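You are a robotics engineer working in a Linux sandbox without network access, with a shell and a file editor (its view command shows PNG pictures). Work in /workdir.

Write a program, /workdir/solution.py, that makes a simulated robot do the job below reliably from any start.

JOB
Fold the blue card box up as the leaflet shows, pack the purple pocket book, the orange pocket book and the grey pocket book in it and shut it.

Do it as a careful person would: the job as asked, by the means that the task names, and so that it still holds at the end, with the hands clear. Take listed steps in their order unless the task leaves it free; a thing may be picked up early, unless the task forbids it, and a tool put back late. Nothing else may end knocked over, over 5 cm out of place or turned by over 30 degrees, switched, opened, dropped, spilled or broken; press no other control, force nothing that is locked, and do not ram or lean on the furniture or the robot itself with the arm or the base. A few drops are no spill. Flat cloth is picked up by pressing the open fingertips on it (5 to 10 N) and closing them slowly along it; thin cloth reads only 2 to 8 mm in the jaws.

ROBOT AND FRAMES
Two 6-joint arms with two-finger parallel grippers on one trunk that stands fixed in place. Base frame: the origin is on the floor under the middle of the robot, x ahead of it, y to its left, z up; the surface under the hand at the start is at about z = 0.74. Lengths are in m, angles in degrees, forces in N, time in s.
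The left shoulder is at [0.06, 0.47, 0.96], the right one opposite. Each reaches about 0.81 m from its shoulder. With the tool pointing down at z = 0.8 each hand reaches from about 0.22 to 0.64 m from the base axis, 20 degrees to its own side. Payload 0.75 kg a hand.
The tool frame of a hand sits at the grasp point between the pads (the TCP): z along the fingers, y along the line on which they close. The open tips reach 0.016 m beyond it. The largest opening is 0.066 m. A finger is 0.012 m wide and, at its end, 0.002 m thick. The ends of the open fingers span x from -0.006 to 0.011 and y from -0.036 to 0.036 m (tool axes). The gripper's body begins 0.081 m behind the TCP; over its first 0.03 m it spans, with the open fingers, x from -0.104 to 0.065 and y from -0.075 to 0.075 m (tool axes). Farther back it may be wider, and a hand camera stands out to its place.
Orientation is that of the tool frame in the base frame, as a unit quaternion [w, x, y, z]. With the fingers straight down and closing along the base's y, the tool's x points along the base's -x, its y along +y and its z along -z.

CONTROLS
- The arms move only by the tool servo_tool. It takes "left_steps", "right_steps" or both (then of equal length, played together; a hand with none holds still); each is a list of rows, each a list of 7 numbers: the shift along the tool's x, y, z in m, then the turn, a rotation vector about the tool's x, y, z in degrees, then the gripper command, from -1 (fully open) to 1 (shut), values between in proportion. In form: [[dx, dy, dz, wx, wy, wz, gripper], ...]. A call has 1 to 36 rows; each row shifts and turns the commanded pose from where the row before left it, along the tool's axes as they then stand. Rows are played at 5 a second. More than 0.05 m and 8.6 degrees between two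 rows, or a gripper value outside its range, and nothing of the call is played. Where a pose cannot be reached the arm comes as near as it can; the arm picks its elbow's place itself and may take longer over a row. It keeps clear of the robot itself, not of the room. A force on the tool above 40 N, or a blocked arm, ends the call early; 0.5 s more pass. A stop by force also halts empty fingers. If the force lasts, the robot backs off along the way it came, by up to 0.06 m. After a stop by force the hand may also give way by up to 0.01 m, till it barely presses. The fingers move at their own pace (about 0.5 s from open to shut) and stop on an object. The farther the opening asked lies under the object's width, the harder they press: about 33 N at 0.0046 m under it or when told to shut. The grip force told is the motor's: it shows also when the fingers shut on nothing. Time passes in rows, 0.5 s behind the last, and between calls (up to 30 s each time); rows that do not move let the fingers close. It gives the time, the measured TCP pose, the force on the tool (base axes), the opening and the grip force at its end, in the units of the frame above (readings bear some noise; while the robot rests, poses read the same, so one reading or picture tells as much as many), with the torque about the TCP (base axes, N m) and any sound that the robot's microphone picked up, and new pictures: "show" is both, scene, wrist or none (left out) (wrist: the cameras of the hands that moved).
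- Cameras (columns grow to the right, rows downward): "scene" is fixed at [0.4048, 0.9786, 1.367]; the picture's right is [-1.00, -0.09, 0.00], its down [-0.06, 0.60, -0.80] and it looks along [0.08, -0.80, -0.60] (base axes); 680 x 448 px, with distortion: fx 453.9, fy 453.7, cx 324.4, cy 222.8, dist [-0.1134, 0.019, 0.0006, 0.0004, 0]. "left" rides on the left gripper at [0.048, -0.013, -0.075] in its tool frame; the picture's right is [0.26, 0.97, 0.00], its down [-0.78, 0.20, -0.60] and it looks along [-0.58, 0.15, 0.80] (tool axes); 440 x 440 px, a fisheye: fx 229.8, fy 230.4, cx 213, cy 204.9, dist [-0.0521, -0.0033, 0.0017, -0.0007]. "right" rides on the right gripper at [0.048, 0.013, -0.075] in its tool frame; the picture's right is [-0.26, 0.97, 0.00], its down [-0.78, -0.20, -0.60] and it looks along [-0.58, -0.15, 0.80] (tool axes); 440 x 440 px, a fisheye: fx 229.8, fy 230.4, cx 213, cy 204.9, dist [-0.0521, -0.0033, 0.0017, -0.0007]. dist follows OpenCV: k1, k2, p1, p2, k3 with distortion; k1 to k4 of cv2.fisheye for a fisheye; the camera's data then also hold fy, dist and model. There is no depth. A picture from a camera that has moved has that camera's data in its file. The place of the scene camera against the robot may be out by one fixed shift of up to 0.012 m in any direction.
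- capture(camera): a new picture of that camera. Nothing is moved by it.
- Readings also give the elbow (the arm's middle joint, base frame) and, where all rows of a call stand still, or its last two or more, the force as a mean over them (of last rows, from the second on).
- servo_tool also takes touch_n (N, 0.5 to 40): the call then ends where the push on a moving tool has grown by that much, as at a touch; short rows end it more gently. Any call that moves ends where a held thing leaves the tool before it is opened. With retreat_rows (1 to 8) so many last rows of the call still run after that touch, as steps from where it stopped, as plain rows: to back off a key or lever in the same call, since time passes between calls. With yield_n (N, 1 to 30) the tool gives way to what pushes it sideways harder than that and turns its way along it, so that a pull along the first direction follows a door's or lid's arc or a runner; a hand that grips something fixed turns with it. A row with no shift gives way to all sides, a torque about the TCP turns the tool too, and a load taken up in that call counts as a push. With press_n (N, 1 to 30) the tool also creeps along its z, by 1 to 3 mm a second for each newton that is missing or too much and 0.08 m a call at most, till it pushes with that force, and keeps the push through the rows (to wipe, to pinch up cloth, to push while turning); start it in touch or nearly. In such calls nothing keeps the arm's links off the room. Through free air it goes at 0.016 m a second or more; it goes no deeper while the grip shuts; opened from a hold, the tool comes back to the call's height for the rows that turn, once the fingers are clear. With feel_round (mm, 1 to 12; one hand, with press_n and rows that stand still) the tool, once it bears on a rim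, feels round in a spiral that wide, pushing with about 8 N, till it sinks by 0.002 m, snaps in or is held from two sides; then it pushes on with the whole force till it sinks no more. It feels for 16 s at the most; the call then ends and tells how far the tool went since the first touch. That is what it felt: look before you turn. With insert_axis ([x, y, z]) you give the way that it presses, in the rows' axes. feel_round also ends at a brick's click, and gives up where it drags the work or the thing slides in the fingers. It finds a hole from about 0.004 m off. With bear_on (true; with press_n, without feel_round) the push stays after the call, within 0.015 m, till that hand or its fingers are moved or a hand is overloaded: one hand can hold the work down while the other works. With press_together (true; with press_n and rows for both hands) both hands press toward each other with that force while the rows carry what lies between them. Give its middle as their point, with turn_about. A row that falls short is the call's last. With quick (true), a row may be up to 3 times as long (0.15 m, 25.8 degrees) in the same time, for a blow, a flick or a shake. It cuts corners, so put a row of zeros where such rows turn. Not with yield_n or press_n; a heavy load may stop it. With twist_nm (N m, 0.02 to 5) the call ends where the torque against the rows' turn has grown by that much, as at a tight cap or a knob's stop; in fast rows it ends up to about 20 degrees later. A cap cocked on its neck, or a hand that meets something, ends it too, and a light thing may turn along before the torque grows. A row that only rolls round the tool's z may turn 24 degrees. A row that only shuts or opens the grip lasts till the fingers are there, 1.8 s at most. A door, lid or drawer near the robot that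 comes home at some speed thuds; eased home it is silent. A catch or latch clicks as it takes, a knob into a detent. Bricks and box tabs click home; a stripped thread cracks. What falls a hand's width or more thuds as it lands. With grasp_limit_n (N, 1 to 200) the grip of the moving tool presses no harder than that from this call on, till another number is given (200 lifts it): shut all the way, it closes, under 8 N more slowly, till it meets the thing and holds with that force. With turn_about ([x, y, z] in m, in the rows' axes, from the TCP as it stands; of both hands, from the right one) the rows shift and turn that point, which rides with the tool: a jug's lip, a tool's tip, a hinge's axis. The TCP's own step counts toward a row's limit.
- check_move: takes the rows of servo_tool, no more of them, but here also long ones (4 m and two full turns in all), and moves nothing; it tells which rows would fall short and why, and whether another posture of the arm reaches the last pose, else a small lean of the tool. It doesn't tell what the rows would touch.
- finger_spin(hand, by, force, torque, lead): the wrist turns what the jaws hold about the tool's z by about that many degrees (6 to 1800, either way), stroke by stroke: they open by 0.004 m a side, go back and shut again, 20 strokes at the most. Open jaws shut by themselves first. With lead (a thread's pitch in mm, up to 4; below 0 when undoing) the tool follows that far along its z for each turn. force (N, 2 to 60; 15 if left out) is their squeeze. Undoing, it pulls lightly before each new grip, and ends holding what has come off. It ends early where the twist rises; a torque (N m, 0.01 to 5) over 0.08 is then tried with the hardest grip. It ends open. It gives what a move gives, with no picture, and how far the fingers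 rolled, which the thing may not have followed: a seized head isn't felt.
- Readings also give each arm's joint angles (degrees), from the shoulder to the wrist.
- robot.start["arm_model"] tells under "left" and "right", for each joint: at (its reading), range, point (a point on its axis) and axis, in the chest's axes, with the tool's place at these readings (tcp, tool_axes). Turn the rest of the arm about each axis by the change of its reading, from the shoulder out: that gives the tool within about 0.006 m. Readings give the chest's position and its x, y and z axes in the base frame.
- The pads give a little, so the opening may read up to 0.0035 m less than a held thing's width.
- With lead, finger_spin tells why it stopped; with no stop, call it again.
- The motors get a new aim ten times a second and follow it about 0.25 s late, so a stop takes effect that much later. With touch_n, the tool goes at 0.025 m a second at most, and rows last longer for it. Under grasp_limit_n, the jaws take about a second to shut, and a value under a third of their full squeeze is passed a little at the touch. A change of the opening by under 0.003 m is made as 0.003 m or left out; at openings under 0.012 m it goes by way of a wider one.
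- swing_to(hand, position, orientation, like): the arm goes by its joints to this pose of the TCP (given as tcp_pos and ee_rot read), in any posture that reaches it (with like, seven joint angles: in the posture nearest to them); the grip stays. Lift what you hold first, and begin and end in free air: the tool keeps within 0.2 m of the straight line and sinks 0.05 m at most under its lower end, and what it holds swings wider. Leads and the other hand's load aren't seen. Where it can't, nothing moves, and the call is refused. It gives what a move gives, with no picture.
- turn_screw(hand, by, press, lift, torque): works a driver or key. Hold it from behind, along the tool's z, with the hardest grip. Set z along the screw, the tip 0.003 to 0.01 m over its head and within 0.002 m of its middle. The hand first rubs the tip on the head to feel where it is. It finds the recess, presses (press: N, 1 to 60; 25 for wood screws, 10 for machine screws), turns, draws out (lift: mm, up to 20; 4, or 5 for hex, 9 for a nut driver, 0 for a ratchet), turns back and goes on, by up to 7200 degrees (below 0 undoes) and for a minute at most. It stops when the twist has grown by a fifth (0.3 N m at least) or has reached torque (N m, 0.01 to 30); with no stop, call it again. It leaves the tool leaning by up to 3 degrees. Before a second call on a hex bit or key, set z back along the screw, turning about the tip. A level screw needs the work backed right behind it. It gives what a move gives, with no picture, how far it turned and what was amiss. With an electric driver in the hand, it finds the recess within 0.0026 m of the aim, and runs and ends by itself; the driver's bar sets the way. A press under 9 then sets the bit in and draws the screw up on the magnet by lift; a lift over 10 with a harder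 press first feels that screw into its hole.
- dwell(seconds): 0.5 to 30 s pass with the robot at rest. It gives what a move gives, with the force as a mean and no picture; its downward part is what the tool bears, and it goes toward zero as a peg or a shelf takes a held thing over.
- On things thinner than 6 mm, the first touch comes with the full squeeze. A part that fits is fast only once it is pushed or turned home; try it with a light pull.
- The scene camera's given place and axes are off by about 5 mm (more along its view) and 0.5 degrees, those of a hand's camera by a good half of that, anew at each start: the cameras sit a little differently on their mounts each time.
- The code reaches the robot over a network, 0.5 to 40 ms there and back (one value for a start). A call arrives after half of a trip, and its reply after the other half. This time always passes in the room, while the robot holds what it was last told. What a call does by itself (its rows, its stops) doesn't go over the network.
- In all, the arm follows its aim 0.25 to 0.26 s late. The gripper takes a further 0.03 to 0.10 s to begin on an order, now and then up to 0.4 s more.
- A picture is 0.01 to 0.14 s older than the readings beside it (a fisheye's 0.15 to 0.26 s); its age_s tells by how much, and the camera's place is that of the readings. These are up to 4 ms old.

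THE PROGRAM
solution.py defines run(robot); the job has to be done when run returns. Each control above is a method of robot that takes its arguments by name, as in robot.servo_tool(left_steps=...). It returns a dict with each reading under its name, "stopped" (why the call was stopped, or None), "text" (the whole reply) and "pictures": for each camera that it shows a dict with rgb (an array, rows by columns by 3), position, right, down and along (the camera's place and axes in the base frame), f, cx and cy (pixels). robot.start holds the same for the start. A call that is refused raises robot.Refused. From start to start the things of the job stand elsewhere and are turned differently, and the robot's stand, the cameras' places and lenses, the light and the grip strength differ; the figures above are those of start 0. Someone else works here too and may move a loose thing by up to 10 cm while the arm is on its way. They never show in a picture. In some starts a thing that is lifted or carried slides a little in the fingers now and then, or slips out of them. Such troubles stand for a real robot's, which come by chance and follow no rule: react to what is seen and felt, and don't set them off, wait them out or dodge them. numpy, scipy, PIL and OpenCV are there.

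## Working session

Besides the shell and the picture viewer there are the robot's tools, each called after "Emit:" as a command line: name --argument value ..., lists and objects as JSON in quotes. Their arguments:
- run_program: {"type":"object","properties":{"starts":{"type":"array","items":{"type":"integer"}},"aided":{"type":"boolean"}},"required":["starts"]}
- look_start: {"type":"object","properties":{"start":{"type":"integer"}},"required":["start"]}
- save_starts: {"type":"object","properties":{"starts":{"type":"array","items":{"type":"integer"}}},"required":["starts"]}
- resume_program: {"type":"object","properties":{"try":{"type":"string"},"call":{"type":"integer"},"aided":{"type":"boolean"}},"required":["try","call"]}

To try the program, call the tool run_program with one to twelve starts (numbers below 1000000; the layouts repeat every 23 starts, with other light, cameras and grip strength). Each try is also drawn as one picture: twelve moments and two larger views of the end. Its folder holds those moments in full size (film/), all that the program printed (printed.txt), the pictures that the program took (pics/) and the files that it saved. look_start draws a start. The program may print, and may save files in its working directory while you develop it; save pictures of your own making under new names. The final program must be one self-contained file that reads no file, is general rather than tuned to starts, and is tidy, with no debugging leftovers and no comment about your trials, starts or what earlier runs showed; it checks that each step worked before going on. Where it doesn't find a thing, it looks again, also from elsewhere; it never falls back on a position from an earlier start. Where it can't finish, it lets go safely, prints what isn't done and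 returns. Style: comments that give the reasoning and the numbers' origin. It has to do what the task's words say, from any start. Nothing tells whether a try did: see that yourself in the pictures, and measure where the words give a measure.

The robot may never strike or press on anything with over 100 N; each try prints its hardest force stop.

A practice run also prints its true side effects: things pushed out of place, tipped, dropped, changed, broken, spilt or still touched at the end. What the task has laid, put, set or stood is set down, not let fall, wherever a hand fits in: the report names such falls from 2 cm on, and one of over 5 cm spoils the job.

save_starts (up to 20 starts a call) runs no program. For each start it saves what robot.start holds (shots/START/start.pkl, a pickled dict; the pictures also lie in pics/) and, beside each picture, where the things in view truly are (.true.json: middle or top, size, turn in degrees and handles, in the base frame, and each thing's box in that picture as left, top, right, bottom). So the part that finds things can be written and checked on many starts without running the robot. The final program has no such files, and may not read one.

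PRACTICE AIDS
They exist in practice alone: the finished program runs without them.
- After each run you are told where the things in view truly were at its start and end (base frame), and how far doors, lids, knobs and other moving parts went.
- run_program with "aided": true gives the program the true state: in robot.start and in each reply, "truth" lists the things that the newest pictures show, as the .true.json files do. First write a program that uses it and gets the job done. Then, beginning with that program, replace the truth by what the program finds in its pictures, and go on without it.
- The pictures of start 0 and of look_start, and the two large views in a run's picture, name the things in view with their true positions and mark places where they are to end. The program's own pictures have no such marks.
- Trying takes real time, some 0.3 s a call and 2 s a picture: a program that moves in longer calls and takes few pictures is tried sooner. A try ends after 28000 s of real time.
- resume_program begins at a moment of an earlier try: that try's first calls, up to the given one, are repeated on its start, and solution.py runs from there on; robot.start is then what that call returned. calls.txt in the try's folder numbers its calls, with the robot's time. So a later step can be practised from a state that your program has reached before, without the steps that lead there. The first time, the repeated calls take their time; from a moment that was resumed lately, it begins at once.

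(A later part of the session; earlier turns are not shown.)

```bash
cd /workdir && cat src/70_fold.py && cat dev/f2.py
```

```text
# --------------------------------------------------------------------------------------- folding

def rest_angle(held):
    """Where a crease springs back to from the angle at which it was held for some seconds."""
    return 0.664 * (held - 14)


def leaning_in(point, heading, offset):
    """A pose of the right hand, leaning in low over the box's right side, its jaws one above the other.

    With a heading over 0 it comes more from the back. `offset` leads from the fingertip to the point."""
    return tool_at(point, rot_z(heading) @ rot_y(56) @ axes(-Z, -X), TIP + offset)


class Folder(Mover):
    """The folds, all made with the left hand."""

    def stroke(self, name, goal, rim, farthest):
        """Bend a crease towards an angle: one finger holds the card down before it, the other takes
        the far edge of the panel `rim` and is rocked up over the first.

        The holding finger stays within `farthest` of the crease. Returns the angle reached."""
        arm, crease = self.use(self.left), self.box.crease(name)
        out, _, height = apply(inverse(crease), self.box.edge(rim))
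        height = max(height, 0)
        length, angle = np.hypot(out, height), atan2(height, out)
        stand = np.clip(WIDE - (3.5 if length > 50 else 5) - max(0, out) - 1.5 * sin(angle), 5, farthest)

        def bend(tilt):
            return tilt + np.degrees(np.arcsin(min(1, (height + stand * sin(tilt)) / length)))

        def span(tilt, bent):
            return stand * cos(tilt) + length * cos(bent - tilt) - 2.5 * sin(tilt)

        def tool(way, tilt, opening, lift=0):
            # The holding fingertip rolls back a little as the hand rocks.
            return crease @ tool_at((-stand - 1.8 - 0.07 * max(tilt, 0), 0, 1.3 + lift), rot_y(-tilt) @ axes(-Z, way * X),
                                    TIP - Y * way * (opening / 2 + 1.8))

        top = 45 if angle < 42 else 35
        while bend(top) > goal and top > 10:
            top -= 1
        # At the top the jaws close further, until the edge would meet the holding finger.
        goal = min(goal, top + 88 + np.degrees(np.arcsin(min(1, (stand * cos(top) - 2.5 * sin(top) - 1.3) / length))))
        closed = (stand * sin(goal) + 1.5 + 2.3 * cos(goal)) / sin(goal - top) if goal > top + 90 else span(top, goal)
        closed = max(closed, 12.5)
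        pinch = max(span(top, bend(top)) - 12, closed, 30, stand * cos(top) + 12)
        flat = height < 6
        # To get at the edge of flat card, the outer fingertip has to come down to the table.
        low = -2.3 if flat else 0
        way = self.reach(lambda w: [tool(w, 0, WIDE, 80), *(tool(w, t, WIDE) for t in np.linspace(0, top, 4)),
                                    tool(w, top, 20)], pressed=apply(crease, [(0, 0, 0), (-stand, 0, 0)]))
        self.approach(tool(way, low, WIDE, 4), WIDE)
        self.play([(tool(way, low, WIDE), None)], speed=1.5)
        self.play([(tool(way, low, WIDE), None)], -11 * Z)
        first = max(span(0, angle), pinch)
        self.play([(tool(way, low, first), pinch)], -11 * Z, rest=6, grasp_limit_n=5)
        o1 = arm.gap()
        self.play([(tool(way, 0, first), None)], -21 * Z, turn_speed=1.2)
        press = -21 * Z - 3 * crease[:3, 0]
        tilts = np.linspace(0, top, 31 if flat else 16 if angle < 42 else 8)
        self.play([(tool(way, t, max(span(t, bend(t)), pinch)), None) for t in tilts], press, grasp_limit_n=9 if flat else 6)
        free, reached = arm.gap() < pinch + 2, bend(top)
        self.rep("%s top %d d=%.0f o=%.1f/%.1f O=%.1f" % (name, top, stand, o1, first, span(top, reached)), crease)
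        if free and height > 15:
            reached = goal
            if pinch > closed + 3:
                self.play([(tool(way, top, o), o) for o in np.arange(closed, pinch - 3, 4)[::-1]], press, rest=1, grasp_limit_n=15)
                self.rep("closed g=%.0f end=%.1f" % (goal, closed), crease)
        if height > 15 or not free:
            self.wait(6 if free else 3)
        openings = np.arange(WIDE, max(12, arm.gap() + 3), -6)[::-1]
        self.play([(tool(way, top, arm.gap() + 4), None)] + [(tool(way, top, min(WIDE, o + 6)), o) for o in openings], -12 * Z)
        self.play([(tool(way, t, WIDE), WIDE) for t in np.linspace(top, 0, 8)], -6 * Z, turn_speed=7)
        self.play([(tool(way, 0, WIDE, lift), None) for lift in (6, 70)], speed=20)
        # Card that was flat still resists at the top, unless the finger has slipped off its edge.
        return 0 if flat and free else reached

    def fold(self, name, goal, least, rim=None, farthest=46):
        """Bend a crease stroke by stroke, over to `goal`, until it stays at `least` or beyond."""
        for _ in range(9):
            if self.box.angles[name] >= least:
                return
            reached = self.attempt(self.stroke, name, goal, rim or name, farthest)
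            if reached:
                self.box.angles[name] = max(self.box.angles[name], rest_angle(reached))
            loose = {name: np.arange(0, 121, 3)}
            if name.endswith("side") and reached and reached > 150:
                # Bent right over, a side presses its ears on the walls, which bends them back.
                self.box.angles.update({ear: -32 for ear in PANELS if PANELS[ear][0] == name})
            # A low panel's angle shows best from straight above, a steep one's from over the box's middle.
            self.see(loose, apply(self.box.crease(name), X * (20 if self.box.angles[name] < 45 else -75)))
            if reached == goal:
                goal += np.clip(least + 2 - self.box.angles[name], 3, 8)
        if self.box.angles[name] < least - 4:
            raise Failed("the %s does not stay folded" % name)

    def turn_ear(self, name, goal):
        """Take an ear by its faces and swing it in."""
        arm, (side, outward, crease, _) = self.use(self.left), PANELS[name]
        upward, start = PANELS[side][1], self.box.angles[name]

        def tool(way, angle, lift=0, ease=0, upright=90):
            # Meanwhile the side leans out, so that the ear's tip clears the card and the slots in it.
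            box = self.box.folded({side: upright - 6 * ease, name: angle})
            T = box.frame(name) @ tool_at(upward * (137 + lift) + outward * (crease + depth(name) - 17) + Z * CARD / 2, axes(-upward, way * Z))
            # The hand leans so as to press the side's far end on the table, against the box's turning along.
            pitch = np.cross(outward, Z) * (5 if "back" in name else 3) * ease
            return about(upward * 106.5 + outward * 64, rot(pitch)) @ T

        way = self.reach(lambda w: [tool(w, start, 60), *(tool(w, start + (goal - start) * u, 0, u ** 0.5) for u in np.linspace(0, 1, 7))])
        self.approach(tool(way, start, 22), 30)
        self.play([(tool(way, start), None)], speed=8)
        self.play([(tool(way, start), 0)], rest=2, grasp_limit_n=200)
        self.rep(name + " grip")
        if 1 < arm.gap() < 4:
            self.play([(tool(way, start + (goal - start) * u, 0, u ** 0.5), None) for u in np.linspace(0, 1, 26)[1:]])
            self.rep("turned")
            self.wait(5)
            self.box.angles[name] = rest_angle(goal)
            self.play([(tool(way, goal + (rest_angle(goal) - goal) * u, 0, 1 - u), None) for u in np.linspace(0, 1, 9)[1:]], turn_speed=8.4)
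            self.rep("back")
            # The side stays where it is left, so it is tipped in until the ear sits on the base and slips in the jaws.
            self.play([(tool(way, rest_angle(goal), upright=97), None)], turn_speed=2, rest=5)
            self.rep("in")
        self.let_go(arm)

    def fold_ear(self, name):
        side, outward = PANELS[name][:2]
        for _ in range(5):
            camera = self.see({side: np.arange(70, 101, 2), name: np.arange(-45, 100, 3)}, outward * 70 + PANELS[side][1] * 50)
            if self.box.angles[name] > 10:
                angle = find_cut_edge(camera, self.box, name, np.arange(10, 120))
                say(name, angle)
                self.box.angles[name] = angle or 45
                if self.box.angles[name] > 80:
                    return
            self.attempt(self.turn_ear, name, 151)
        raise Failed("the %s does not stay folded" % name)

    def raise_front(self):
        """Get the front wall to stay half up, with its top bent over."""
        for _ in range(8):
            if self.box.angles["front wall"] > 44:
                return
            if self.box.angles["front wall"] < 15:
                # Only with its top out of the way do the jaws span the wall.
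                self.fold("wall top", 143, 81, "inner wall", 36)
            reached = self.attempt(self.stroke, "front wall", 95, "front wall", 5)
            if reached:
                self.box.angles["front wall"] = rest_angle(reached)
            self.see({"front wall": np.arange(0, 70, 3), "wall top": np.arange(0, 121, 3)}, (0, -20, 0))
        raise Failed("the front wall does not stay up")

    def hold(self, left, ways, y, headings, later=()):
        """Hold the box still for a move of the left hand, and return the best way round for that.

        The right hand presses the back of a finger on the side wall, at `y`. It also has to reach the poses `later`."""
        holds = [leaning_in((106.5, y, 49.8), heading, (0, -7.6, -14)) for heading in headings]
        options = [(way, hold) for way in ways for hold in holds if all(hands_apart(T, hold) > 18 for T in left(way))]
        way, hold = self.reach(lambda option: left(option[0]), options, lambda option: [up(-15) @ option[1], up(60) @ option[1], *later])
        arm = self.use(self.right)
        self.approach(up(9) @ hold, 0, arm)
        self.play([(hold, 0)], arm=arm, speed=3)
        # It also bears inwards, where the ears prop the wall.
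        for share in (0.3, 0.6, 1):
            self.play([(pose(p=-1.5 * share * X) @ hold, 0)], -17 * share * Z, arm=arm)
        self.rep("hold", arm=arm)
        return way

    def roll(self):
        """Push the front wall upright with one finger, wrap its top over the ears with the other, and pinch it flat."""
        arm, start = self.left, self.box.angles["front wall"]
        # The wall pushes back with about 5 N, which would turn the box if it were far from the holding hand.
        x = 35

        def tool(way, outer, lean, opening):
            return tool_at((x, *outer), rot_x(lean) @ axes(-Z, way * Y), TIP - Y * way * opening / 2), opening

        def pushing(way, wall, off=0):
            return tool(way, (-65.5 - 48 * cos(wall) - off, 48 * sin(wall) - 9), 0, WIDE)

        def wrapping(way, bend):
            far = np.interp(bend, (110, 150), (39, 47))
            inner = vec(-57.2 + far * sin(bend) - 1.5 * cos(bend), 49 + far * cos(bend) + 1.5 * sin(bend))
            outer = vec(-65, min(39, inner[1]))
            return tool(way, outer, atan2(*(inner - outer)[::-1]), np.linalg.norm(inner - outer))

        way = self.hold(lambda w: [up(80) @ pushing(w, start, 7)[0], pushing(w, start, 7)[0], wrapping(w, 65)[0], wrapping(w, 170)[0]],
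                        (1, -1), 25, (-25, -8, 10, 30, 50))
        self.approach(up(55) @ pushing(way, start, 7)[0], WIDE)
        self.play([pushing(way, start, 7)], speed=10)
        for share, walls in enumerate(np.linspace(start, 90, 9).reshape(3, 3), 1):
            self.play([pushing(way, wall) for wall in walls], 1.5 * share * Y, speed=4, grasp_limit_n=200)
        self.rep("push")
        press = 4.5 * Y - 2 * Z
        self.play([tool(way, (-65.5, 39), 33, WIDE)], press, turn_speed=3)
        self.rep("lean")
        # The jaws are quicker than the arm, so they follow it a row later.
        self.play([(tool(way, (-65.5, 39), 33, opening)[0], min(WIDE, opening + 3.5)) for opening in np.linspace(WIDE, 50, 6)], press)
        self.rep("over")
        for share, bends in enumerate(np.linspace(65, 158, 20).reshape(4, 5)):
            self.play([wrapping(way, bend) for bend in bends], press - 3 * share * Z, speed=5)
            self.rep("wrap")
        for _ in range(3):
            self.play([tool(way, (-65.5, 6), 0, 27)], press - 7 * Z, rest=1)
            rolled = self.pinch(way, x)
            if rolled:
                break
        if rolled:
            self.box.angles.update({name: 90 for name in PANELS if name.endswith(("side", "front ear", "front wall"))})
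            self.box.angles.update({"wall top": 72, "inner wall": 106})
        self.let_go(arm)
        return rolled

    def pinch(self, way, x):
        """Pinch the inner wall against the outer one. Returns whether they now lie together.

        The tabs scrape over the base, and only a pinch at the very edge, with a slight pull up, moves them."""
        def tool(height, opening):
            return tool_at((x, -65.5, height), axes(-Z, way * Y), TIP - Y * way * opening / 2)

        # The double wall reads 8.4 mm with the tabs over their slots, and 9.3 mm with them on the slots' edges.
        for height in range(6, 12):
            self.play([(tool(height, max(9, self.left.gap() - 5)), 0)], rest=3, grasp_limit_n=200)
            self.rep("shut")
            if self.left.gap() < 8.7:
                break
        self.play([(tool(5, self.left.gap()), 0)], -2 * Z, rest=8)
        return 6 < self.left.gap() < 11.5

    def seat_tabs(self):
        """Pinch the double wall once more, over each tab."""
        arm = self.use(self.left)

        def tool(way, x, height):
            return tool_at((x, WALL_MIDDLE, height), axes(-Z, way * Y))

        way = self.reach(lambda w: [tool(w, x, height) for x in (-40, 40) for height in (90, 5)])
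        for x in (-40, 40):
            self.approach(tool(way, x, 62), 30)
            self.play([(tool(way, x, 5), None), (tool(way, x, 5), 14)], speed=8, rest=2)
            self.pinch(way, x)
            self.let_go(arm)

    def press_ridge(self):
        """Press the wall's top flat. Returns how high it then stands."""
        arm = self.use(self.left)

        def tool(way, height):
            return tool_at((0, WALL_MIDDLE + 3, height), axes(-Z, way * X))

        way = self.reach(lambda w: [tool(w, 100), tool(w, 50)], pressed=[(0, -64, 0)])
        self.approach(tool(way, 59), WIDE)
        self.play([(tool(way, 52), None)], speed=2)
        for force in (8, 16, 23):
            self.play([(tool(way, 51), None)], -force * Z, rest=2)
        self.rep("ridge")
        self.wait(2)
        height = apply(arm.pose(), TIP)[2] - TABLE
        self.play([(tool(way, lift), None) for lift in (57, 100)])
        return height

    def lock_front(self):
        """Roll the front wall over the ears, until its two tabs have clicked into their slots."""
        for _ in range(4):
            clicks = self.link.clicks
            if self.box.angles["front wall"] < 80:
                self.raise_front()
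                self.attempt(self.roll)
                self.see({"front wall": np.arange(30, 91, 2)}, (0, 0, 0))
                self.mark("rolled")
            if self.box.angles["front wall"] > 80:
                if self.link.clicks < clicks + 2:
                    self.attempt(self.seat_tabs)
                height = self.attempt(self.press_ridge)
                self.box.angles.update({"wall top": 90, "inner wall": 90})
                self.see({"front wall": np.arange(30, 91, 2)}, (0, 0, 0))
                # With its tabs in the slots the wall is 51 mm high, and 2.5 mm more if they stand on the base.
                if self.box.angles["front wall"] > 80 and height and (height < 52 or self.link.clicks >= 2):
                    self.box.angles["front wall"], self.locked = 90, True
                    return
        raise Failed("the front wall does not lock")
def steps(J):
    yield 'found',J.find_things
    yield 'side1',lambda:J.fold('left side',163,89)
    yield 'sides',lambda:J.fold('right side',163,89)
    yield 'ears',lambda:[J.fold_ear(n+' ear') for n in ('right front','right back','left back','left front')]
    yield 'inner',lambda:J.fold('wall top',143,81,'inner wall',36)
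    yield 'front',J.raise_front
    yield 'locked',J.lock_front
    yield 'packed',J.pack
    yield 'wings',lambda:[J.fold(n+' lid wing',156,88) for n in ('left','right')]
    yield 'flap',lambda:J.fold('lid flap',100,52)
    yield 'shut',J.shut
def main(robot):
    J=revive(robot,Packer) if RESUME else Packer(robot); go=not RESUME; BENCH.append(J)
    for name,f in steps(J):
        if go:
            f(); J.mark(name)
            if name==UNTIL: break
        go=go or name==FROM
```

```bash
cd /workdir && cat src/60_bench.py src/65_move.py
```

```text
# --------------------------------------------------------------------------------------- looking

class Bench:
    """Both arms and all that is known of the scene."""

    def __init__(self, robot):
        self.link = Link(robot)
        self.left, self.right = Arm(self.link, "left"), Arm(self.link, "right")
        self.box = self.table = None
        self.books = {}       # books on the table, in the base frame
        self.aboard = {}      # books on the box, in the box frame
        self.locked = False   # whether the front wall's tabs are home

    def use(self, arm):
        """Clear the other arm out of this one's way."""
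        # Where both hands are at the box, the left one is on top and has to leave first.
        if arm is self.right or apart(self.left.here(), self.right.here())[0] < 300:
            self.left.park()
        if arm is self.left:
            self.right.park()
        return arm

    def survey(self, arm, place):
        """Look at the flat blank from several postures, and calibrate the arm on its known outline."""
        middle = apply(place, (0, 25, 0))
        heading = rot_z(atan2(*(middle - arm.shoulder)[1::-1]))
        views, tips = [], []
        # The tool's lean sideways and towards the shoulder, its spin and its distance.
        for side, lean, spin, distance in ((0, 0, 0, 200), (0, -30, 0, 190), (35, 0, -60, 160), (0, 15, -85, 130),
                                           (-35, 0, 0, 160), (-20, -15, 85, 150), (0, 15, 60, 130), (0, 0, 0, 100)):
            # A blank that is out of reach is looked at from farther back and more aslant.
            for far in np.linspace(0, 1, 21):
                R = heading @ rot((side * (1 - 0.7 * far), lean - (55 + lean) * far, 0)) @ rot_z(spin) @ DOWN
                T = tool_at(middle, R, vec(-10 + 50 * far, 0, distance + 280 * far))
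                if arm.ease([T]) > 4:
                    arm.travel(T, 50)
                    camera = arm.look()
                    _, rough = match_blank(camera, place[:2, 3], vec(110, 110), yaw_of(place) + np.arange(-12, 13, 2))
                    seen, information, agreeing = fit_blank(camera, rough)
                    if agreeing > 120:
                        views.append((camera, seen, information))
                        tips += find_tips(camera, arm.mount)
                    break
        if len(views) < 4:
            return None, []
        place, misfit = calibrate(arm, views, tips, place)
        say(arm.name, len(views), len(tips), round(misfit, 1), arm.offsets, arm.mount[:3, 3])
        # Views that disagree mean that the blank was moved in between.
        return place if misfit < 4 else None, [camera for camera, _, _ in views]

    def find_blank(self):
        """Find the blank and calibrate both arms on it. Returns the pictures, or None if it moved meanwhile."""
        self.use(self.left).park()
        scene = Camera(self.link.call("capture", camera="scene")["pictures"]["scene"])
        _, place = match_blank(scene, vec(430, 50), vec(250, 550), np.arange(0, 360, 4))
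        arms, places, cameras = (self.left, self.right), [], []
        for arm in arms:
            place, views = self.survey(self.use(arm), place)
            if place is None:
                return None
            places.append(place)
            cameras += [(arm, camera) for camera in views]
        # No view shows how an arm is turned about its shoulder; but both arms have seen the same blank.
        levers = [np.radians(np.cross(Z, T[:3, 3] - arm.shoulder))[:2] for arm, T in zip(arms, places)]
        turns = np.linalg.solve(np.column_stack([levers[0], -levers[1]]), (places[1] - places[0])[:2, 3])
        say("turns", turns, yaw_of(places[0]) + turns[0] - yaw_of(places[1]) - turns[1])
        if np.abs(turns).max() > 3:
            return None
        for arm, turn in zip(arms, turns):
            arm.offsets[0] += arm.sign * turn
        self.box = Box(about(self.left.shoulder, rot_z(turns[0])) @ places[0])
        return [camera.placed(arm.forward(camera.joints + arm.offsets) @ arm.mount) for arm, camera in cameras]

    def find_things(self):
        """Find the blank and the books, and map the table."""
        cameras = self.find_blank() or self.find_blank() or self.find_blank()
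        if not cameras:
            raise Failed("the flat blank is not to be seen")
        cameras += self.find_books(PACKING_ORDER)
        self.table = Table(cameras, self.box.place, self.books.values())

    def find_books(self, colours):
        """Look over the whole table in reach, then closely at the likeliest places of each book."""
        cameras, guesses = [], {colour: [] for colour in colours}
        for x, y in ((350, -130), (580, -130), (580, -380), (350, -380), (350, 20), (550, 100), (580, 370), (350, 300)):
            arm = self.use(self.right if y < 0 else self.left)
            T = arm.view_pose(vec(x, y, TABLE), 300, Y)
            if T is not None:
                arm.go(T, max(200, self.headroom()), WIDE)
                cameras.append(arm.look())
                for colour in colours:
                    guesses[colour].append(find_book(cameras[-1], colour, on_table(x, y, 0), (170, 280)))
        for colour in colours:
            # Views that see it at the same place back each other up.
            votes = [sum(score ** 3 for other, score in guesses[colour] if apart(book, other)[0] < 20) + own / 10
                     for book, own in guesses[colour]]
            ranked = [guesses[colour][n] for n in np.argsort(votes)[::-1]]
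            say(colour, [(round(float(s), 2), *B[:2, 3].astype(int).tolist()) for B, s in ranked[:4]])
            for book, score in ranked[:4]:
                if score < 0.7:
                    book = self.inspect(self.right if book[1, 3] < 0 else self.left, colour, book)
                if book is not None:
                    self.note(colour, book)
                    break
            else:
                raise Failed("the %s book is nowhere to be seen" % colour)
        return cameras

    def inspect(self, arm, colour, book):
        """Look down on a place; the book's pose if it lies thereabouts."""
        for distance, reach, least in ((170, 25, 0.45), (270, 130, 0.55)):
            T = arm.view_pose(book[:3, 3], max(distance, self.headroom() + 45), book[:3, 0])
            if T is not None:
                self.use(arm).go(T, self.headroom(), WIDE)
                arm.follow([(T, WIDE)])
                found, score = find_book(arm.look(), colour, book, reach)
                self.check_book(colour, found, score)
                if score > least:
                    return found
        return None

    def note(self, colour, book):
        """Remember where a book lies: on the table, or on the box and so moving with it."""
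        self.books.pop(colour, None)
        self.aboard.pop(colour, None)
        book = on_table(*book[:2, 3], yaw_of(book))
        local = inverse(self.box.place) @ book
        if abs(local[0, 3]) < 105 and -60 < local[1, 3] < 230:
            self.aboard[colour] = up(CARD) @ local
        else:
            self.books[colour] = book

    def whereabouts(self, colour):
        return self.box.place @ self.aboard[colour] if colour in self.aboard else self.books[colour]

    def headroom(self):
        """A height over the table at which the fingertips clear the box."""
        return max(100, np.vstack(self.box.corners())[:, 2].max() + 30)

    def see(self, loose=None, focus=(0, 30, 0)):
        """Look at the box and update its place and angles. `loose` gives angles to try for creases."""
        arm, loose = self.use(self.left), loose or {}
        for attempt in range(3):
            across = arm.here()[:3, 1] if attempt == 0 else self.box.place[:3, 2 - attempt]
            T = arm.view_pose(apply(self.box.place, focus), self.headroom() + 110 + 40 * attempt, across)
            if T is None:
                continue
            arm.go(T, self.headroom(), WIDE)
            arm.follow([(T, WIDE)])
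            camera = arm.look()
            # The wider search is for a box that was pushed aside.
            for reach, turn in ((30, 4), (150, 90)):
                box, agreement = match_box(camera, self.box, loose, reach, turn)
                if agreement <= 0.85:
                    self.check_box(box, agreement, 0)
                if agreement > 0.85:
                    box, agreeing = fit_box(camera, box, loose)
                    self.check_box(box, agreement, agreeing)
                    if agreeing > 50:
                        self.box = box
                        return camera
        raise Failed("the box does not look as it should")

    def approach(self, T, opening, arm=None):
        """Come down from above to a pose in the box frame."""
        arm, T = arm or self.left, self.box.place @ T
        arm.go(T, self.headroom(), opening)
        arm.move(T, opening, speed=20, within=1.0)

    def play(self, stops, push=(0, 0, 0), arm=None, **options):
        """Arm.follow for poses and a push in the box frame."""
        place = self.box.place
        (arm or self.left).follow([(place @ T, opening) for T, opening in stops], push=place[:3, :3] @ push, **options)

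    def let_go(self, arm):
        """Open a little, so as not to spread the card round the fingers, draw them out and rise."""
        here = arm.here()
        if apply(here, TIP)[2] < TABLE + self.headroom() - 5:
            arm.follow([(here, min(WIDE, max(arm.gap() + 12, 20)))], rest=1)
            arm.follow([(arm.raised(here @ up(-40), 0), None)], speed=20)
            arm.rise(self.headroom())

    def attempt(self, step, *arguments):
        """Do a step; if the robot cuts it short, get clear and return None."""
        try:
            return step(*arguments)
        except Stopped as stop:
            say(stop)
            for arm in (self.left, self.right):
                self.let_go(arm)
                arm.take_stock()
            return None

    def wait(self, seconds):
        self.link.call("dwell", seconds=seconds)


# ------------------------------------------------------------------ moving the books and the box

class Mover(Bench):
    """Carrying the books, and sliding the box to where the arms can work on it."""

    @staticmethod
    def plan_carry(arm, book, goal, upright):
        """The least tilted hold across a book that serves at both ends: (hold, goal), or None.

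        A book may be laid either way round. Only an `upright` hand fits between the box's walls."""
        tilts, sides = (range(-20, 21, 5), (-4, 0, 4)) if upright else (range(-45, 46, 5), range(-12, 13, 3))
        for tilt, side in sorted(((t, s) for t in tilts for s in sides), key=lambda lean: abs(lean[0]) + 4 * abs(lean[1])):
            holds = [tool_at((0, 0, max(6, 1.5 + 33 * sin(abs(side)))), rot_y(side) @ rot_x(tilt) @ axes(-Z, way * X)) for way in (1, -1)]
            plans = [(hold, goal @ pose(rot_z(turn))) for hold in holds for turn in (0, 180) if apply(hold, BODY)[:, 2].min() > 20]
            room = [min(arm.ease([T @ hold, up(65 if upright else 35) @ T @ hold]) for T in (book, end)) for hold, end in plans]
            if max(room, default=0) > 3:
                return plans[np.argmax(room)]
        return None

    def plan_route(self, book, goal):
        """The arm, hold and end of a book's next move: to its goal, or else to a handier place on the table."""
        arms = (self.left, self.right)
        for arm in arms:
            plan = self.plan_carry(arm, book, goal, True)
            if plan:
                return (arm, *plan)
        things = [apply(other, BOOK_CORNERS) for other in self.books.values() if other is not book]
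        room = self.table.room(things + [apply(self.box.place, np.vstack(self.box.corners()))], overhang=False)
        spots = [on_table(x, y, yaw) for x in range(260, 540, 20) for y in range(-140, 241, 20) for yaw in range(0, 180, 30)]
        outline = np.array([(x, y, 0) for x in (-36, 0, 36) for y in (-41, -14, 14, 41)])
        arms = [arm for arm in arms if self.plan_carry(arm, book, book, False)]
        for spot in sorted(spots, key=lambda T: np.linalg.norm(T[:2, 3] - (380, 40))):
            if arms and room(apply(spot, outline)) > 18 and self.plan_carry(self.left, pose(p=-12 * Y) @ spot, goal, True):
                for arm in arms:
                    plan = self.plan_carry(arm, book, spot, False)
                    if plan:
                        return (arm, *plan)
        raise Failed("a book lies out of reach")

    def carry(self, arm, book, hold, goal):
        """Carry a book and set it down. Returns where it should now be looked for."""
        arm.go(up(20) @ book @ hold, self.headroom(), WIDE)
        arm.move(up(20) @ book @ hold, WIDE, speed=20, within=1.5)
        arm.follow([(book @ hold, None)], speed=6)
        arm.follow([(book @ hold, 0)], rest=5, grasp_limit_n=20)
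        # It is carried no higher than it must be: over the blocks on the table, and over the walls on the way.
        rim = apply(self.box.place, self.box.rim())
        way = np.linspace(book[:2, 3], goal[:2, 3], 30)
        near = np.linalg.norm(rim[:, None, :2] - way, axis=-1).min(1) < 62
        height = rim[near, 2].max(initial=TABLE + 24) - TABLE + 20
        start, end = arm.raised(book @ hold, height), arm.raised(goal @ hold, height)
        say("carry", arm.name, "gap", round(arm.gap(), 1), "h", round(height), "tilt", np.round(np.degrees(np.arcsin(hold[:2, 2]))))
        last = book
        for move in (lambda: arm.follow([(start, None)], speed=15), lambda: arm.travel(end, straight=True),
                     lambda: arm.move(up(8) @ goal @ hold, speed=15, within=1.5)):
            # The pads give, so a held book reads about a millimetre less than its width.
            if not 49 < arm.gap() < 57:
                arm.rise(self.headroom(), max(30, min(WIDE, arm.gap() + 6)))
                return last
            move()
            last = blend(last, on_table(*apply(arm.here(), TIP)[:2], 0), 0.5)
        arm.follow([(up(-1) @ goal @ hold, None)], speed=4)
        arm.follow([(goal @ hold, 59)], rest=2)
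        arm.rise(self.headroom())
        return goal

    def bring(self, colour, spot, within):
        """Get a book to a spot in the box frame, from wherever it lies."""
        arm = self.right if self.whereabouts(colour)[1, 3] < -60 else self.left
        for _ in range(10):
            book = self.inspect(arm, colour, self.whereabouts(colour))
            if book is None:
                self.find_books([colour])
                arm = self.right if self.whereabouts(colour)[1, 3] < 0 else self.left
                continue
            self.note(colour, book)
            book, goal = self.whereabouts(colour), self.box.place @ spot
            miss = np.abs(apply(inverse(goal) @ book, BOOK_CORNERS)).max(0) - BOOK / 2
            if miss[0] < within and miss[1] < 8:
                return
            seen_by, (arm, hold, end) = arm, self.plan_route(book, goal)
            # An arm takes a book only where its own camera has just seen it.
            if arm is not seen_by:
                continue
            end = self.attempt(self.carry, arm, book, hold, end)
            self.note(colour, on_table(*apply(arm.here(), TIP)[:2], 0) if end is None else end)
        raise Failed("the %s book does not get to its place" % colour)

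    def reach(self, left, options=(1, -1), right=lambda option: [], pressed=()):
        """Make sure that the arms can do a move, if need be by sliding the box on the table.

        `left(option)` and `right(option)` list the hands' poses in the box frame; the usual options
        are the two ways round of the jaws. `pressed` lists points that the table has to bear.
        Returns the best option."""
        moves = [(option, left(option), right(option)) for option in options]

        def feasible(place, room):
            return any(self.right.ease(place @ T for T in helping) > room and self.left.ease(place @ T for T in working) > room
                       for _, working, helping in moves)

        def merit(move):
            # Of the options that are easy enough, the one with the least swing of the joints wins.
            _, working, helping = move
            place = self.box.place
            room = min(self.left.ease(place @ T for T in working), self.right.ease(place @ T for T in helping))
            return room if room < 8 else min(room, 25) + 10 - np.abs(self.left.joints(place @ working[0]) - self.left.aim).max() / 36

        def nearest(books):
            places = self.places(pressed, books)
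            return next((place for room in (8, 4) for place in places if feasible(place, room)), None)

        for _ in range(7):
            if feasible(self.box.place, 2.5) and self.borne(self.box.place, pressed, 0):
                return max(moves, key=merit)[0]
            goal = nearest(self.books.values())
            if goal is not None:
                self.attempt(self.slide, goal)
                self.see()
                continue
            goal = nearest([])
            if goal is None:
                break
            self.make_way(goal)
        raise Failed("the box cannot be brought within reach")

    def make_way(self, goal):
        """Lay the book that is most in the way of the box on the open lid, where it rides along."""
        rim = np.vstack([apply(blend(self.box.place, goal, u), self.box.rim()) for u in (0.5, 1)])
        colour = max(self.books, key=lambda colour: max(inside(hull(rim), [p]) for p in apply(self.books[colour], BOOK_CORNERS)))
        spots = [pose(p=(x, 178, CARD)) for x in (-72, 0, 72) if all(abs(book[0, 3] - x) > 40 for book in self.aboard.values())]
        self.bring(colour, max(spots, key=lambda spot: (self.box.place @ spot)[1, 3]), 8)
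        self.see()

    def borne(self, place, pressed, margin):
        """Whether the table bears the box, its books and the points that are pressed."""
        middle = np.mean([(0, 30, 0)] + [book[:3, 3] for book in self.aboard.values()], 0)
        return (inside(self.table.firm, [apply(place, middle)]) > 45 + margin
                and all(inside(self.table.firm, [apply(place, p)]) > margin for p in pressed))

    def places(self, pressed, books):
        """The places to which the box can be slid without meeting anything, the nearest first."""
        start, corners, rim = self.box.place, np.vstack(self.box.corners()), self.box.rim()
        room = self.table.room([apply(book, BOOK_CORNERS) for book in books], overhang=True)
        least_room = np.clip(room(apply(start, rim)), 3, 12)
        least_x = min(STAND_FRONT + 20, apply(start, corners)[:, 0].min())
        turned = [start @ about(50 * Y, rot_z(turn)) for turn in range(-120, 121, 10)]
        places = [pose(p=(x, y, 0)) @ T for x in range(-195, 196, 15) for y in range(-240, 241, 15) for T in turned]
        places = [place for place in places if apply(place, corners)[:, 0].min() >= least_x and self.borne(place, pressed, 12)
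                  and room(apply(place, rim)) >= least_room
                  and all(room(apply(blend(start, place, u), rim)) >= least_room for u in (0.5, 0.25, 0.75))]
        return sorted(places, key=lambda place: (apply(place - start, corners[::4]) ** 2).sum())

    def slide(self, goal):
        """Slide the box: by a wall that stands, or else by pressing on its base."""
        arm, start = self.use(self.left), self.box.place
        say("slide", goal[:2, 3], round(yaw_of(goal)))
        holds = [tool_at((0, WALL_MIDDLE, 22), rot_y(tilt) @ axes(-Z, way * Y))
                 for tilt in (0, -25, 25) for way in (1, -1) if self.locked]
        holds += [self.box.frame(side) @ tool_at(PANELS[side][1] * 128, rot_z(tilt) @ axes(-PANELS[side][1], way * Z))
                  for tilt in (0, -25, 25) for side in ("left side", "right side") for way in (1, -1) if self.box.angles[side] > 70]
        gripped = bool(holds)
        holds = holds or [tool_at((0, y, CARD - 0.2), rot_z(spin) @ DOWN) for y in (45, 80) for spin in (0, 180)]
        holds = [T for T in holds if arm.ease([up(70) @ start @ T, start @ T, goal @ T, up(70) @ goal @ T]) > 0]
        if not holds:
            raise Failed("the box is out of reach")
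        hold = holds[0]
        if gripped:
            self.approach(up(38) @ hold, 30)
            self.play([(hold, None)], speed=10)
            self.play([(hold, 0)], rest=2, grasp_limit_n=200)
            arm.follow([(blend(start, goal, u) @ hold, None) for u in (0.25, 0.5, 0.75, 1)], speed=10, turn_speed=3)
            arm.follow([(goal @ hold, 24)], rest=1)
        else:
            self.approach(up(4) @ hold, WIDE)
            self.play([(hold, None)], speed=2)
            # The pads grip the card twice as well as the table does, which resists with about 4 N.
            drag = 4 * unit((goal @ hold - start @ hold)[:3, 3] + 1e-6)
            arm.follow([(start @ hold, None), (goal @ hold, None)], push=drag - 10 * Z, speed=8, turn_speed=3)
        arm.follow([(goal @ hold, None), (up(70) @ goal @ hold, None)])
        self.box.place = goal
```

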